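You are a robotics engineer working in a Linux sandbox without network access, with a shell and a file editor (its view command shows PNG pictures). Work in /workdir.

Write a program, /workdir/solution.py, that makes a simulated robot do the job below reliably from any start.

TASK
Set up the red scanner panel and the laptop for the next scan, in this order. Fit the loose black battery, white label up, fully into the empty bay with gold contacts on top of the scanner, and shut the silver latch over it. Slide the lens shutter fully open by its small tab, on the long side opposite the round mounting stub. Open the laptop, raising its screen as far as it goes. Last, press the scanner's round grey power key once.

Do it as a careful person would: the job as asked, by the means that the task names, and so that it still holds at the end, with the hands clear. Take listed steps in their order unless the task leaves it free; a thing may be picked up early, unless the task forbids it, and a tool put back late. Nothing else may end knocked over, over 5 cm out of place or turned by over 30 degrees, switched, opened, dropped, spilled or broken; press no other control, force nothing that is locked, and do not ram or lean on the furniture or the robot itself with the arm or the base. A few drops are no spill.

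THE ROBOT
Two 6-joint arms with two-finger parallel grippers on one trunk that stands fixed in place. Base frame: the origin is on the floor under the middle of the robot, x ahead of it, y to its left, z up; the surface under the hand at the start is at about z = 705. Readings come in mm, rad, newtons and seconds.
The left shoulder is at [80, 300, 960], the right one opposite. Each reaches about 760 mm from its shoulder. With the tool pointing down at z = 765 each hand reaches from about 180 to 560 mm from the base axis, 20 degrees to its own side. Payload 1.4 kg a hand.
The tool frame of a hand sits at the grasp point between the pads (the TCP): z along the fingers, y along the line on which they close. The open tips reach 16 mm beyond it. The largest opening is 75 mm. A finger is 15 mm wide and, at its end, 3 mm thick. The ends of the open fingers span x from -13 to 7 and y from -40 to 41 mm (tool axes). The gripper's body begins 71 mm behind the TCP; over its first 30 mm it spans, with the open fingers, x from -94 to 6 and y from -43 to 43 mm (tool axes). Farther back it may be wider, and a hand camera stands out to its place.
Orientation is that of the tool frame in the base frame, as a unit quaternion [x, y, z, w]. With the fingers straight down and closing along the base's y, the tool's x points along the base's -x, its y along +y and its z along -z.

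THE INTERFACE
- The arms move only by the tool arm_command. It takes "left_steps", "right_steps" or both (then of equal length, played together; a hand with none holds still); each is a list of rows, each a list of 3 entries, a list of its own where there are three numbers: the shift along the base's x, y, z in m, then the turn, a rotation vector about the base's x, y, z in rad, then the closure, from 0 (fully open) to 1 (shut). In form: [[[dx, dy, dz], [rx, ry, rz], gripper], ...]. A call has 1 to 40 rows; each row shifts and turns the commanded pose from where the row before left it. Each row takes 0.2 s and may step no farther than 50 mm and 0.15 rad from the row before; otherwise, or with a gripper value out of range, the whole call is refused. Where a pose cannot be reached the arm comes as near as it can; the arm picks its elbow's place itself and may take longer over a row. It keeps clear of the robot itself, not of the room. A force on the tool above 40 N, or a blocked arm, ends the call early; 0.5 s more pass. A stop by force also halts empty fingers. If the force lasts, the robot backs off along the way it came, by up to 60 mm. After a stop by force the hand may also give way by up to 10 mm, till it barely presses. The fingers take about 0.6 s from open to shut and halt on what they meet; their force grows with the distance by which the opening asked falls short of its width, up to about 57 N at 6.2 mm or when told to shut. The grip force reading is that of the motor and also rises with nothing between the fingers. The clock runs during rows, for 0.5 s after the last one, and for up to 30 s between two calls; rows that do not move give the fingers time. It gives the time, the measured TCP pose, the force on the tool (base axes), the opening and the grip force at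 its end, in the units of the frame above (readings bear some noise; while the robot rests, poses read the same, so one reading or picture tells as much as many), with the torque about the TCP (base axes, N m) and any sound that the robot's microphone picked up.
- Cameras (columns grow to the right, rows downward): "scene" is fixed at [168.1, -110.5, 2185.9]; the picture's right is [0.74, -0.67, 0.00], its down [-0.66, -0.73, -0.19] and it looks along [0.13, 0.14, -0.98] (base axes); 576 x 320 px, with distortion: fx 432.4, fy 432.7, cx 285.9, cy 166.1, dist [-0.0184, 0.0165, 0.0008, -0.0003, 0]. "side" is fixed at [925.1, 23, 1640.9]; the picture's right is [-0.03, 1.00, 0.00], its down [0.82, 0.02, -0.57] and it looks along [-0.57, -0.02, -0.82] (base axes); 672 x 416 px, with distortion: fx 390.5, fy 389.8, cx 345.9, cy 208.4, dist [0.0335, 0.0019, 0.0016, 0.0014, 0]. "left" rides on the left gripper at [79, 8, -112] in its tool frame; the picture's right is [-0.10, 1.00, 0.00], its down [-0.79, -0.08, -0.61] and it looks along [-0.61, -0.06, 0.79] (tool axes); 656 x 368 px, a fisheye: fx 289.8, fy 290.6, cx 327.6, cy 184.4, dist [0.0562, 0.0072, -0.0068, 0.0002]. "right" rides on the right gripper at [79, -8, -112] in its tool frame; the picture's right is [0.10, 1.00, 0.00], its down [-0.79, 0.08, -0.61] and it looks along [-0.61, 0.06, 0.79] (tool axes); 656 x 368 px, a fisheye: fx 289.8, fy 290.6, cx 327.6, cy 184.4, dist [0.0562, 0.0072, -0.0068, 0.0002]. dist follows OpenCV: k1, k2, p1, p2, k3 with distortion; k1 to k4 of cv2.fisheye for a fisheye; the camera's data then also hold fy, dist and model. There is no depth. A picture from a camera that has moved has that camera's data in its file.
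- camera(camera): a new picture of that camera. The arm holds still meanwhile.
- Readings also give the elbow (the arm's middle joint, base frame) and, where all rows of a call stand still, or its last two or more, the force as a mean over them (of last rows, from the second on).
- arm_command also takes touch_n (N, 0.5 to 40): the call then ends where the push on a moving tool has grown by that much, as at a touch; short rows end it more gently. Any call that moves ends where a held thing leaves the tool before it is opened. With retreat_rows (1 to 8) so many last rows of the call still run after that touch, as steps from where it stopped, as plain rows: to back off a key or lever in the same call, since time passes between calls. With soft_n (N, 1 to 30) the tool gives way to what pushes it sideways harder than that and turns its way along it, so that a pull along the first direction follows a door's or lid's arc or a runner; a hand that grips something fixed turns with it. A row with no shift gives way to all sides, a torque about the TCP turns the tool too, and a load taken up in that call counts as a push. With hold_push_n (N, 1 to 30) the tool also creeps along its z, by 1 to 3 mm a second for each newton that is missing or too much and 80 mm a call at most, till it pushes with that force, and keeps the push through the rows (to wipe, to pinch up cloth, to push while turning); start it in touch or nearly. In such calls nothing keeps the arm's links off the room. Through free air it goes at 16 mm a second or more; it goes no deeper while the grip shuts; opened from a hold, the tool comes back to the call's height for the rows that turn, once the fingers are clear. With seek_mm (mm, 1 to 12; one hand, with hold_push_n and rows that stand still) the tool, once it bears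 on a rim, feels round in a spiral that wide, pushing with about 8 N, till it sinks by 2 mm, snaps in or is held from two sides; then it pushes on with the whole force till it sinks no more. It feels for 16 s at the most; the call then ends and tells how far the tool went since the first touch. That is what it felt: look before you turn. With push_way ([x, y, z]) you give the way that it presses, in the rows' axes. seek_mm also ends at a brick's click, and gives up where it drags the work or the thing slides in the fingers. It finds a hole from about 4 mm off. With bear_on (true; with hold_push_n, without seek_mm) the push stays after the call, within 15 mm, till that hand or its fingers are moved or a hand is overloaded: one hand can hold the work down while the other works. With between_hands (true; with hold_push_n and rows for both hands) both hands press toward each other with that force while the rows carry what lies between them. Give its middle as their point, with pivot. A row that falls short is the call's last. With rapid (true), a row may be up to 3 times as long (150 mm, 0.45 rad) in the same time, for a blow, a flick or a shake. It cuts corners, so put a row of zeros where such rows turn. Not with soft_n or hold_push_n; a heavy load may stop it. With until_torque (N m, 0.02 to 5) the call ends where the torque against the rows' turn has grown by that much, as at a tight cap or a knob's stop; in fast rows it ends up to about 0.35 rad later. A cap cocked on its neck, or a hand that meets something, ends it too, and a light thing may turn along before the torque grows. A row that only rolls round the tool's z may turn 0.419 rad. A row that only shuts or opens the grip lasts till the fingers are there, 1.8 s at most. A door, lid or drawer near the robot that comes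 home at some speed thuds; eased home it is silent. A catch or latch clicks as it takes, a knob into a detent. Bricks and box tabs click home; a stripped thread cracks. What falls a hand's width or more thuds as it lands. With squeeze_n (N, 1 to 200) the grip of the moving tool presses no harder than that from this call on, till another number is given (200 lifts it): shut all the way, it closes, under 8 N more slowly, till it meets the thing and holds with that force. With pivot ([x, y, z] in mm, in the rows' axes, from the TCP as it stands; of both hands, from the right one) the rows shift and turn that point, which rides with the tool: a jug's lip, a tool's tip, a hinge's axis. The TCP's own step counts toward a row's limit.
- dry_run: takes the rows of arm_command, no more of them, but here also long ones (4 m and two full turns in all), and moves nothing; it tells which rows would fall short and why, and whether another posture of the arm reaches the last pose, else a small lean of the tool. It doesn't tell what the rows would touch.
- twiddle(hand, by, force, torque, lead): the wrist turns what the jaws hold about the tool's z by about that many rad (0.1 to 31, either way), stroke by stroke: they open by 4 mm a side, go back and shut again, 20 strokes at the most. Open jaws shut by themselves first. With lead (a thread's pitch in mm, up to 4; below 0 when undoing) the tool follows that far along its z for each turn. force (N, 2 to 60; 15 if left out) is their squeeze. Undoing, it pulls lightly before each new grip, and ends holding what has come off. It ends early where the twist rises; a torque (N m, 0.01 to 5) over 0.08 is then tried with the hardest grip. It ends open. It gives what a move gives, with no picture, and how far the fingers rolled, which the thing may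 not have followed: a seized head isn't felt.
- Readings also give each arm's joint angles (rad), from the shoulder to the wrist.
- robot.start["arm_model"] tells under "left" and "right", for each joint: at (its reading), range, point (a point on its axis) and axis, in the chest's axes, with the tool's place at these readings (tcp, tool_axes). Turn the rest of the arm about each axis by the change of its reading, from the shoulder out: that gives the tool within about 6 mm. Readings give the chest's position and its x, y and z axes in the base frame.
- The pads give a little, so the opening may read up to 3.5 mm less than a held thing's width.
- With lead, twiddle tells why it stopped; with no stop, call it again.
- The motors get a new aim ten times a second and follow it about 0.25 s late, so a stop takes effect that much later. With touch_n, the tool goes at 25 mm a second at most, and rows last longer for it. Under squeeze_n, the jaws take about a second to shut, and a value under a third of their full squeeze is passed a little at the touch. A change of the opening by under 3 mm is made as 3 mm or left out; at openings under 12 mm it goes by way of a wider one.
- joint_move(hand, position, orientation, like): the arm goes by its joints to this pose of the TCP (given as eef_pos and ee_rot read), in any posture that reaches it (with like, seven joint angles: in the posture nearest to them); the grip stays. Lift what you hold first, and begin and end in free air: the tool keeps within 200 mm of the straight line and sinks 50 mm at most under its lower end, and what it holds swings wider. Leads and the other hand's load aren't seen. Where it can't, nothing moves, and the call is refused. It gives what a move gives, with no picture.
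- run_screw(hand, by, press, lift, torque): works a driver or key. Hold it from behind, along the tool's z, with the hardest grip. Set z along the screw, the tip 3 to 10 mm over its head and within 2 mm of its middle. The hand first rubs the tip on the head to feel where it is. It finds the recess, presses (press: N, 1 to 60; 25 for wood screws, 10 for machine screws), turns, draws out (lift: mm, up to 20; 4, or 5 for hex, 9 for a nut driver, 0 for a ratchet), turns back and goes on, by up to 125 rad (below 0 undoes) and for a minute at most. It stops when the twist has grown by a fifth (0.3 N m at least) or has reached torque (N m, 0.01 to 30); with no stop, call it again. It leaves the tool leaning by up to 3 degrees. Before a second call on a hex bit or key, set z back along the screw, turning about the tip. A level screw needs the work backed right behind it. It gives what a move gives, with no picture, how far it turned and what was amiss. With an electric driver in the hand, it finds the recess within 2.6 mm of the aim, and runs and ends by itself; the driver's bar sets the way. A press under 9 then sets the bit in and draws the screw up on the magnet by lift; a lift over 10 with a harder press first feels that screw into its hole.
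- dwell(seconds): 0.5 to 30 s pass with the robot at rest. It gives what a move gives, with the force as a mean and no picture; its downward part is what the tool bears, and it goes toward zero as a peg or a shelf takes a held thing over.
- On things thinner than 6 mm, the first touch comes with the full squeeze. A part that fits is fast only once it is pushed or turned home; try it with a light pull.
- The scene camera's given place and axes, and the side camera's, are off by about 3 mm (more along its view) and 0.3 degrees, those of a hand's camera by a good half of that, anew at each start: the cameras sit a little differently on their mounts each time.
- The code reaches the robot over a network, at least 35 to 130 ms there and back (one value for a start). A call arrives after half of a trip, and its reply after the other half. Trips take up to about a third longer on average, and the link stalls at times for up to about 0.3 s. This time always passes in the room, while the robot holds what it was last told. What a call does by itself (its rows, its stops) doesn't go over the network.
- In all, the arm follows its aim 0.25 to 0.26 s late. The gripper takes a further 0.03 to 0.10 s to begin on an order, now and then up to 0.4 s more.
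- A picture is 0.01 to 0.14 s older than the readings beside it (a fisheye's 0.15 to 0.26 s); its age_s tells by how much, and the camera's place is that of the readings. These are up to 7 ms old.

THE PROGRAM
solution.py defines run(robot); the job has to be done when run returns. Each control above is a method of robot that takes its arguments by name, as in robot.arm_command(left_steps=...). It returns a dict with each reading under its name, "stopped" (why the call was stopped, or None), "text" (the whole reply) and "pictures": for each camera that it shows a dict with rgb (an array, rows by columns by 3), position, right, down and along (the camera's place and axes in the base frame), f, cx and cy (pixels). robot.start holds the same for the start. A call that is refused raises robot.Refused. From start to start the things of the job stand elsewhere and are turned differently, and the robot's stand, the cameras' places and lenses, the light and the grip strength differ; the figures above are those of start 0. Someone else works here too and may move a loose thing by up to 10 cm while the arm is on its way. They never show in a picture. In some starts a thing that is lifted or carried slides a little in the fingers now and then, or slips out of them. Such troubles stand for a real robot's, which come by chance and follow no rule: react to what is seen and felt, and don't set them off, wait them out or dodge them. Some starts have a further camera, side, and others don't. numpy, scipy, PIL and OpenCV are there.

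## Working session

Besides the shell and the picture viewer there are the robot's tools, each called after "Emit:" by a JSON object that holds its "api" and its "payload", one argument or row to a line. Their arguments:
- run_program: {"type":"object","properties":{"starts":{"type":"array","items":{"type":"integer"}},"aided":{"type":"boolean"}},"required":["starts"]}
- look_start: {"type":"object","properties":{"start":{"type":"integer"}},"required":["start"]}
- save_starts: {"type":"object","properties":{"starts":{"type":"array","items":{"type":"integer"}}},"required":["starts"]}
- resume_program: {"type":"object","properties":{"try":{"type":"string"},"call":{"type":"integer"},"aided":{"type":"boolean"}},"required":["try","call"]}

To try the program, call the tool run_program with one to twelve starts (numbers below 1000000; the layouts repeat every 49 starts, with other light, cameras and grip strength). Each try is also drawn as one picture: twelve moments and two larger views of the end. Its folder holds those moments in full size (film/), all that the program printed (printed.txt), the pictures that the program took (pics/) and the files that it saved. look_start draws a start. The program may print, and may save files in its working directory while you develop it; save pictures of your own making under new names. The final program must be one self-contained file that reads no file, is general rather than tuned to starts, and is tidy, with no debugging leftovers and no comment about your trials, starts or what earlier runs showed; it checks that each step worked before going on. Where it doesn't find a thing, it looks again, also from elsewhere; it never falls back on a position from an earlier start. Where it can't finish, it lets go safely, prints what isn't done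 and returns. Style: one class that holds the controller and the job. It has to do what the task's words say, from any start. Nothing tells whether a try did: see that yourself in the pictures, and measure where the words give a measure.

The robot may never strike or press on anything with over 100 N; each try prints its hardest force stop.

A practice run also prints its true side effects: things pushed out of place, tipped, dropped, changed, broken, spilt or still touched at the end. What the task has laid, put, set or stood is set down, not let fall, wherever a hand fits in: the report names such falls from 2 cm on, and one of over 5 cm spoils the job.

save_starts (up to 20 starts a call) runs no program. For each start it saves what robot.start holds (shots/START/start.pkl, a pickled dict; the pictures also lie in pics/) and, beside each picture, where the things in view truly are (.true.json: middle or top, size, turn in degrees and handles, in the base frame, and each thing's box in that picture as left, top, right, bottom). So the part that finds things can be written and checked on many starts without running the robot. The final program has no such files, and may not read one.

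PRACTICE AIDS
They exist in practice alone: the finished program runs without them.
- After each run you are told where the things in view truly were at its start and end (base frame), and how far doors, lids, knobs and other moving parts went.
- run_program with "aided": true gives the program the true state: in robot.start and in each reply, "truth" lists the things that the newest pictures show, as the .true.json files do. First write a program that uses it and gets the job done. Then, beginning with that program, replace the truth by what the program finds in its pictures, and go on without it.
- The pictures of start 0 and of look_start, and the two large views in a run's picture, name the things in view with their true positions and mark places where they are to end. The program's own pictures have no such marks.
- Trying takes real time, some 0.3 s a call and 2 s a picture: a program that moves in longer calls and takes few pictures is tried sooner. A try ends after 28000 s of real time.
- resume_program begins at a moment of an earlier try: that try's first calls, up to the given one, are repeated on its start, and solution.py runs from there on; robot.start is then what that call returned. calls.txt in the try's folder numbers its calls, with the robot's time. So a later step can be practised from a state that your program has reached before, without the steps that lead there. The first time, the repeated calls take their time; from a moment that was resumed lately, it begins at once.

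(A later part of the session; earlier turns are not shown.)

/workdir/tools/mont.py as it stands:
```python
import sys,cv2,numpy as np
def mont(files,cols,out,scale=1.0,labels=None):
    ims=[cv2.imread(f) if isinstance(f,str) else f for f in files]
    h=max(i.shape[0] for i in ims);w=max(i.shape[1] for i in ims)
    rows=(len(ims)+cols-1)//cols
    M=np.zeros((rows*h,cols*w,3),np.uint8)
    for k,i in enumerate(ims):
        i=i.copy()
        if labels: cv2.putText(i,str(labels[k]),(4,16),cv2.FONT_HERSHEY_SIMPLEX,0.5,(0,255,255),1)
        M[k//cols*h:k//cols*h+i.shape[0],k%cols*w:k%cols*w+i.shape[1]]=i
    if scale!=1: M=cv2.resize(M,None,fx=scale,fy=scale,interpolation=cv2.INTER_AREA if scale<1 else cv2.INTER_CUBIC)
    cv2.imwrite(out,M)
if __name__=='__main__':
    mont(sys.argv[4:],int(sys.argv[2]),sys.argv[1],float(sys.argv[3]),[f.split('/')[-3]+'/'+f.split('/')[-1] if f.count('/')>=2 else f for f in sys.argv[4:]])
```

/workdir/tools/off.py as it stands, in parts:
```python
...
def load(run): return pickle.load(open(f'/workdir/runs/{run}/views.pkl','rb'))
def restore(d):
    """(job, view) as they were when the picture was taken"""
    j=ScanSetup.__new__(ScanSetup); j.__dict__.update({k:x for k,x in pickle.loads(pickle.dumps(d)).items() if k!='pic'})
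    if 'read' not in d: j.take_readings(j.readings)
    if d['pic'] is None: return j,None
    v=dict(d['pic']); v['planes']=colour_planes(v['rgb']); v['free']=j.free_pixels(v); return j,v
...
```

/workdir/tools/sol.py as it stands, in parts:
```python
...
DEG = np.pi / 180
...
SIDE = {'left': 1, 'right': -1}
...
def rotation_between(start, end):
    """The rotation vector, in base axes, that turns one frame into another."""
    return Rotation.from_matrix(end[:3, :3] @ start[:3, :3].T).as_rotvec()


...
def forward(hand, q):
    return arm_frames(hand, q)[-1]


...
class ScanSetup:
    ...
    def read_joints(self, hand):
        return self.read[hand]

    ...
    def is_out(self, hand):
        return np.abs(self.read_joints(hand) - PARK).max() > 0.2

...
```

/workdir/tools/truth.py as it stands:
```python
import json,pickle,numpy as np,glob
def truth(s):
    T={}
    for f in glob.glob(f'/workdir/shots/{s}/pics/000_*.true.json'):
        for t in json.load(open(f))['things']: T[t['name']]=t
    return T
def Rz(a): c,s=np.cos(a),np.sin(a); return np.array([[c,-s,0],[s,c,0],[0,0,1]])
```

View /tmp/m.png

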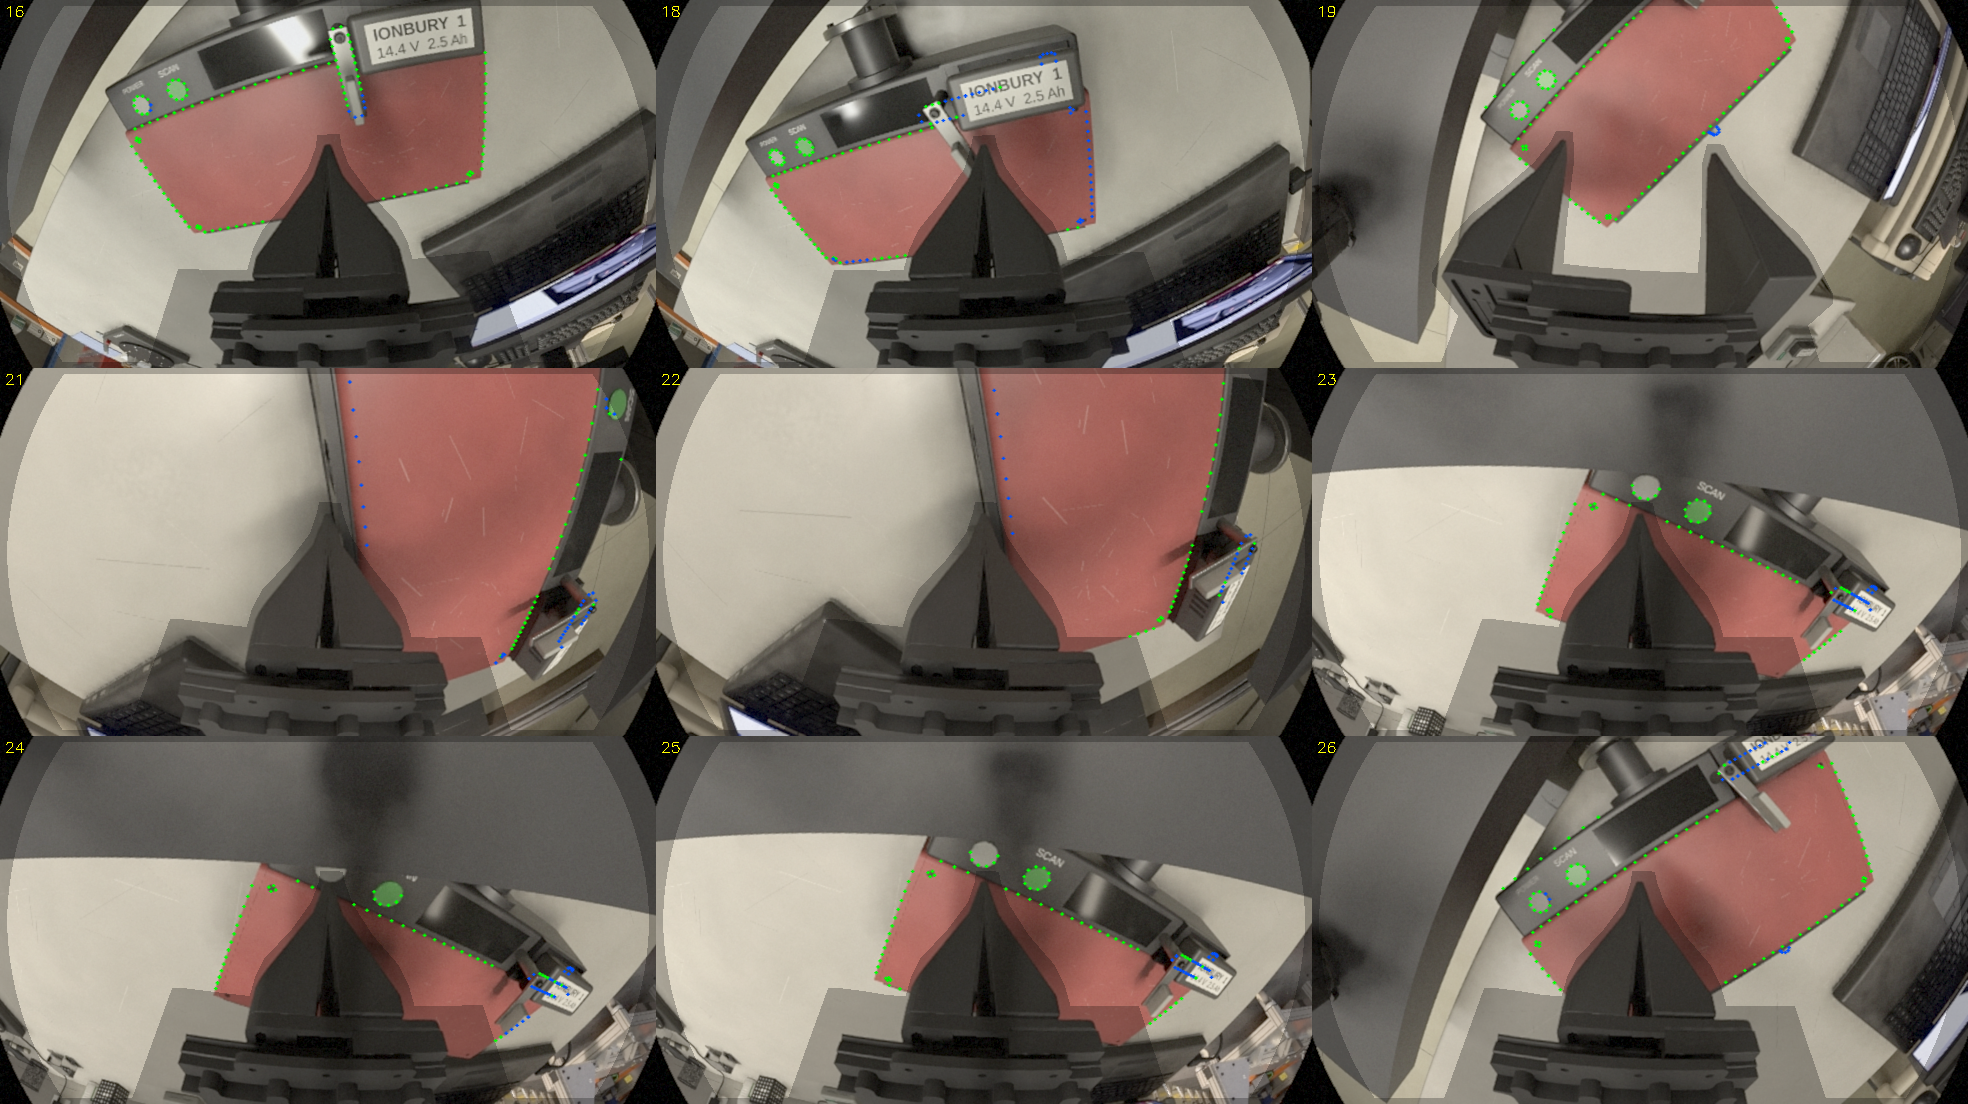

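```bash
cd /workdir; tools/py <<'E'
from off import *
np.set_printoptions(linewidth=200,suppress=True,precision=3)
for run in ('014_start15','011_start15','010_start0'):
  V=load(run); X=[];Y=[]
  for d in V:
    j,v=restore(dict(d,pic=None))
    for h in SIDE:
        if not j.is_out(h): continue
        q=j.read_joints(h); P=forward(h,np.vstack([q,q+1e-4*np.eye(6)]))
        J=np.array([np.r_[(p-P[0])[:3,3]/1000,rotation_between(P[0],p)] for p in P[1:]])/1e-4
        X.append(j.aim[h]-q); Y.append(-J@np.r_[j.readings[h+'_ft_force'],j.readings[h+'_ft_torque']])
  X=np.array(X);Y=np.array(Y)
  print(run,[ (round(float((X[:,k]@Y[:,k])/(X[:,k]@X[:,k])),1), round(float(np.corrcoef(X[:,k],Y[:,k])[0,1]),2)) for k in range(6)], np.abs(Y).max(0))
E
```

```text
014_start15 [(47.4, 0.51), (61.0, 0.88), (84.4, 0.75), (4.5, 0.29), (14.5, 0.74), (14.6, 0.76)] [1.026 3.72  2.068 1.122 0.868 0.451]
011_start15 [(54.7, 0.79), (58.4, 0.89), (94.6, 0.91), (7.5, 0.18), (14.3, 0.8), (10.5, 0.46)] [1.318 7.399 3.215 2.462 0.848 0.286]
010_start0 [(-0.9, -0.07), (20.7, -0.15), (90.3, 0.41), (9.7, 0.07), (7.7, 0.33), (16.4, 0.22)] [0.934 3.166 4.185 3.262 0.282 0.487]
```

```bash
cd /workdir; tools/py <<'E'
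from off import *
import glob
for r in sorted(glob.glob('/workdir/runs/00*')): print(r,len(glob.glob(r+'/pics/*.png')))
fs=sorted(glob.glob('/workdir/runs/004_start10/pics/*.png'))
print([f.split('/')[-1][:-4] for f in fs])
mont(fs[4:28],4,'/tmp/m.png',0.7,[f.split('/')[-1][:-4] for f in fs[4:28]])
E
```

```text
/workdir/runs/004_start10 25
/workdir/runs/005_start0 29
/workdir/runs/006_start0 15
/workdir/runs/007_start0 39
/workdir/runs/008_start14 29
/workdir/runs/009_start2 38
/workdir/runs/009_start25 38
['000_left', '000_right', '000_scene', '000_side', '019_left', '021_left', '024_left', '026_left', '029_left', '031_left', '034_left', '036_left', '038_left', '040_left', '043_left', '045_left', '047_left', '049_left', '052_left', '054_left', '056_right', '058_right', '061_right', '063_right', '066_right']
```

View /tmp/m.png

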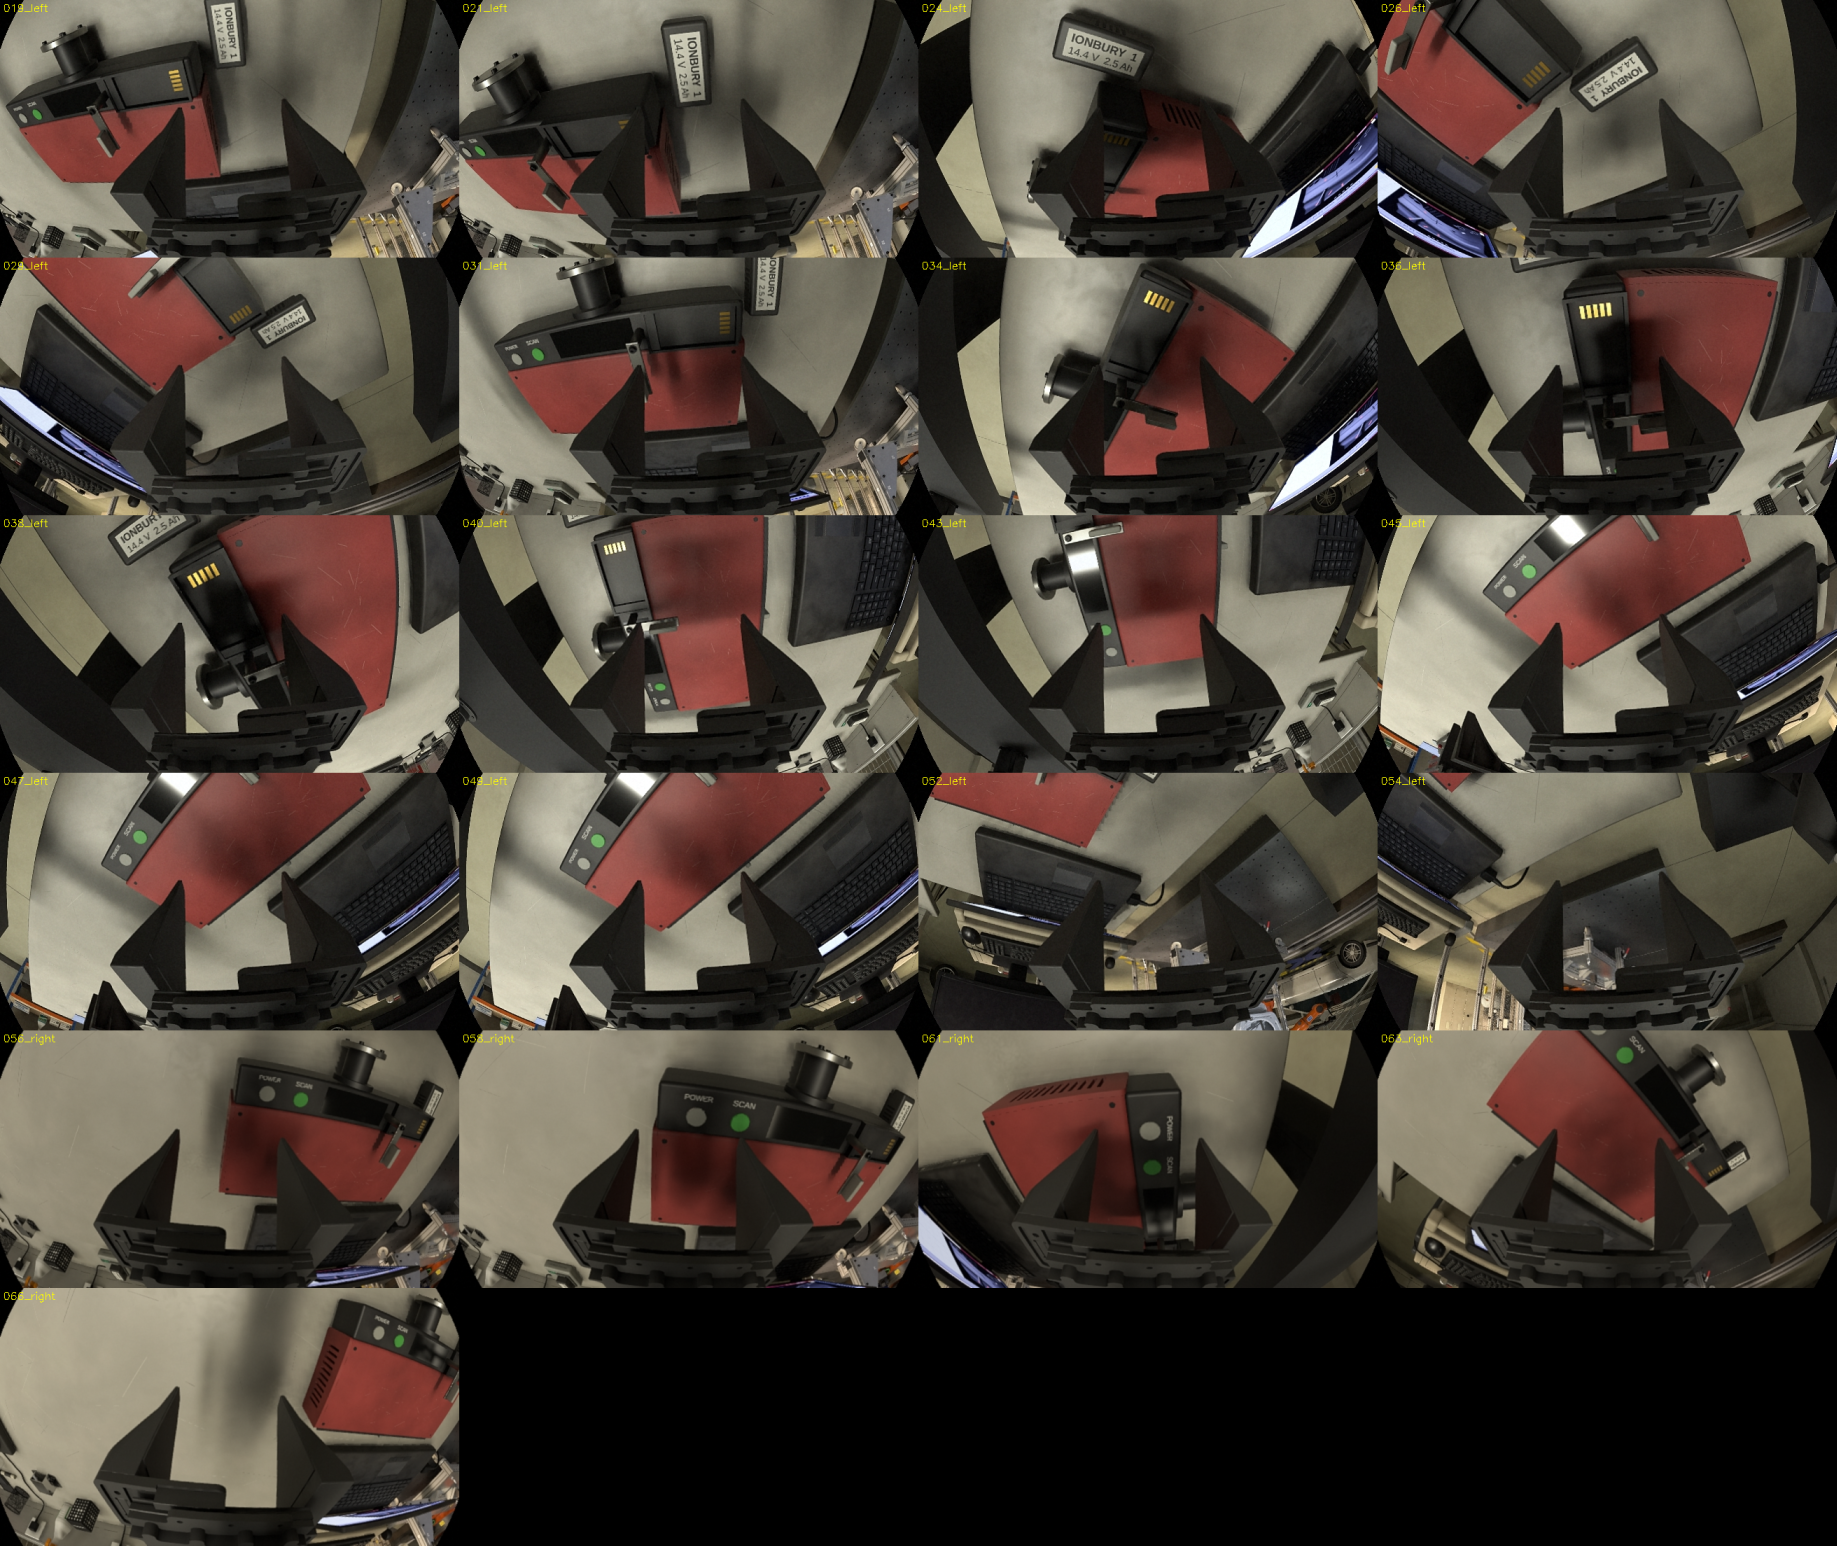

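```bash
cd /workdir; tools/py <<'E'
from off import *
np.set_printoptions(linewidth=200,suppress=True,precision=2)
X=[];Y=[]
for run in ('014_start15','011_start15'):
  V=load(run)
  for i,d in enumerate(V):
    j,v=restore(dict(d,pic=None))
    for h in SIDE:
        if not j.is_out(h): continue
        q=j.read_joints(h); P=forward(h,np.vstack([q,q+1e-4*np.eye(6)]))
        J=np.array([np.r_[(p-P[0])[:3,3]/1000,rotation_between(P[0],p)] for p in P[1:]])/1e-4
        x=(j.aim[h]-q)/DEG; y=-J@np.r_[j.readings[h+'_ft_force'],j.readings[h+'_ft_torque']]
        if 7<i<20: print(run[:3],i,h[0],x,y)
E
```

```text
014 8 l [-0.21 -1.32 -0.11  1.32 -0.35  0.34] [-0.43 -1.15 -0.44  0.43  0.12 -0.01]
014 9 l [ 0.09 -1.34 -0.07 -0.04 -1.49  0.08] [ 0.64 -0.4   0.66  0.72 -0.49 -0.1 ]
014 10 l [ 0.02  0.02  0.22 -0.55 -1.92  0.15] [ 0.22  0.26  0.35  0.14 -0.08  0.01]
014 11 l [-0.02  1.33  0.23 -2.2  -1.14 -0.2 ] [ 0.59  1.98  0.32 -0.11 -0.22 -0.15]
014 12 l [ 0.42  3.08  1.15 -3.77  0.72  0.01] [ 0.54  3.72  1.36 -0.44  0.43 -0.07]
014 13 l [ 0.21  1.7   0.05 -1.21  0.87 -0.31] [ 0.26  1.8   0.31 -0.36  0.76 -0.02]
014 14 l [ 0.04  0.42  0.76 -2.45 -0.95 -0.52] [ 0.48  1.67  1.49  0.39 -0.18 -0.38]
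014 15 l [-0.32  0.28  0.41 -2.64 -0.72 -0.95] [ 0.01  1.22  0.78  0.16 -0.15 -0.36]
014 16 l [-0.48  0.28  0.97  2.45 -0.23 -1.98] [ 0.22  1.32  1.85  0.93 -0.16 -0.45]
014 17 l [ 0.19  1.18  1.04 -1.18  1.53 -0.74] [ 0.9   2.19  2.07  0.52 -0.02 -0.3 ]
014 18 l [-0.18  0.46 -0.1  -0.65  0.18 -0.89] [-0.64  1.25 -0.34 -0.18  0.35 -0.12]
014 19 l [-0.41 -3.03 -1.19  2.45 -2.09  0.01] [ 0.2  -3.08 -0.78  0.71 -0.87  0.09]
011 8 l [ 0.19 -0.17 -0.8  -0.33 -0.58  0.11] [-0.41 -1.29 -2.07 -0.97 -0.04  0.18]
011 9 l [ 0.07  0.04 -0.06 -0.5  -1.16 -0.39] [ 0.31 -0.15  0.21  0.24 -0.19 -0.1 ]
011 10 l [ 0.02  1.76  0.64 -0.95  0.91 -0.33] [-0.2   2.18  0.82 -0.25  0.67  0.06]
011 11 l [ 0.45  1.91 -0.18  0.58  1.67  0.27] [ 0.    1.55  0.04 -0.51  0.46  0.12]
011 12 l [ 0.65  2.86  1.28 -3.55 -1.89 -0.03] [ 1.25  4.03  2.06 -0.26 -0.3  -0.13]
011 13 l [ 0.26  3.09  0.23 -1.3   0.06 -0.55] [ 0.17  2.87  0.34 -0.86  0.27  0.05]
011 14 l [ 1.33  6.14  1.45 -6.65  2.49  0.41] [ 1.32  7.4   1.56 -1.52  0.85  0.12]
011 15 l [ 0.29 -0.4   0.14 -0.34  0.35 -0.14] [ 0.31 -0.28 -0.69 -0.4  -0.07  0.  ]
011 16 l [ 0.26  1.2  -1.39  0.86 -0.14 -0.07] [ 0.01 -1.32 -3.21 -2.46 -0.12  0.19]
011 17 l [ 0.04  0.48 -0.32  0.   -0.28  0.29] [-0.33 -0.57 -0.82 -0.5   0.1   0.02]
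011 18 l [-0.04 -0.63 -0.52  0.34  0.74 -0.18] [-0.05 -0.65 -0.28  0.21  0.05 -0.02]
011 19 r [ 0.33  0.35  0.11  0.05 -0.21  0.31] [-0.04  0.12 -0.18 -0.24  0.06  0.01]
```

```bash
cd /workdir; tools/py <<'E'
from off import *
import glob
fs=sorted(glob.glob('/workdir/runs/008_start14/pics/*.png'))[4:]
f2=sorted(glob.glob('/workdir/runs/007_start0/pics/*.png'))[4:]
sel=fs[-8:]+f2[-10::3]
mont(sel,3,'/tmp/m.png',0.9,[f.split('/')[-3][:3]+f.split('/')[-1][:-4] for f in sel])
E
```

```text
(no output)
```

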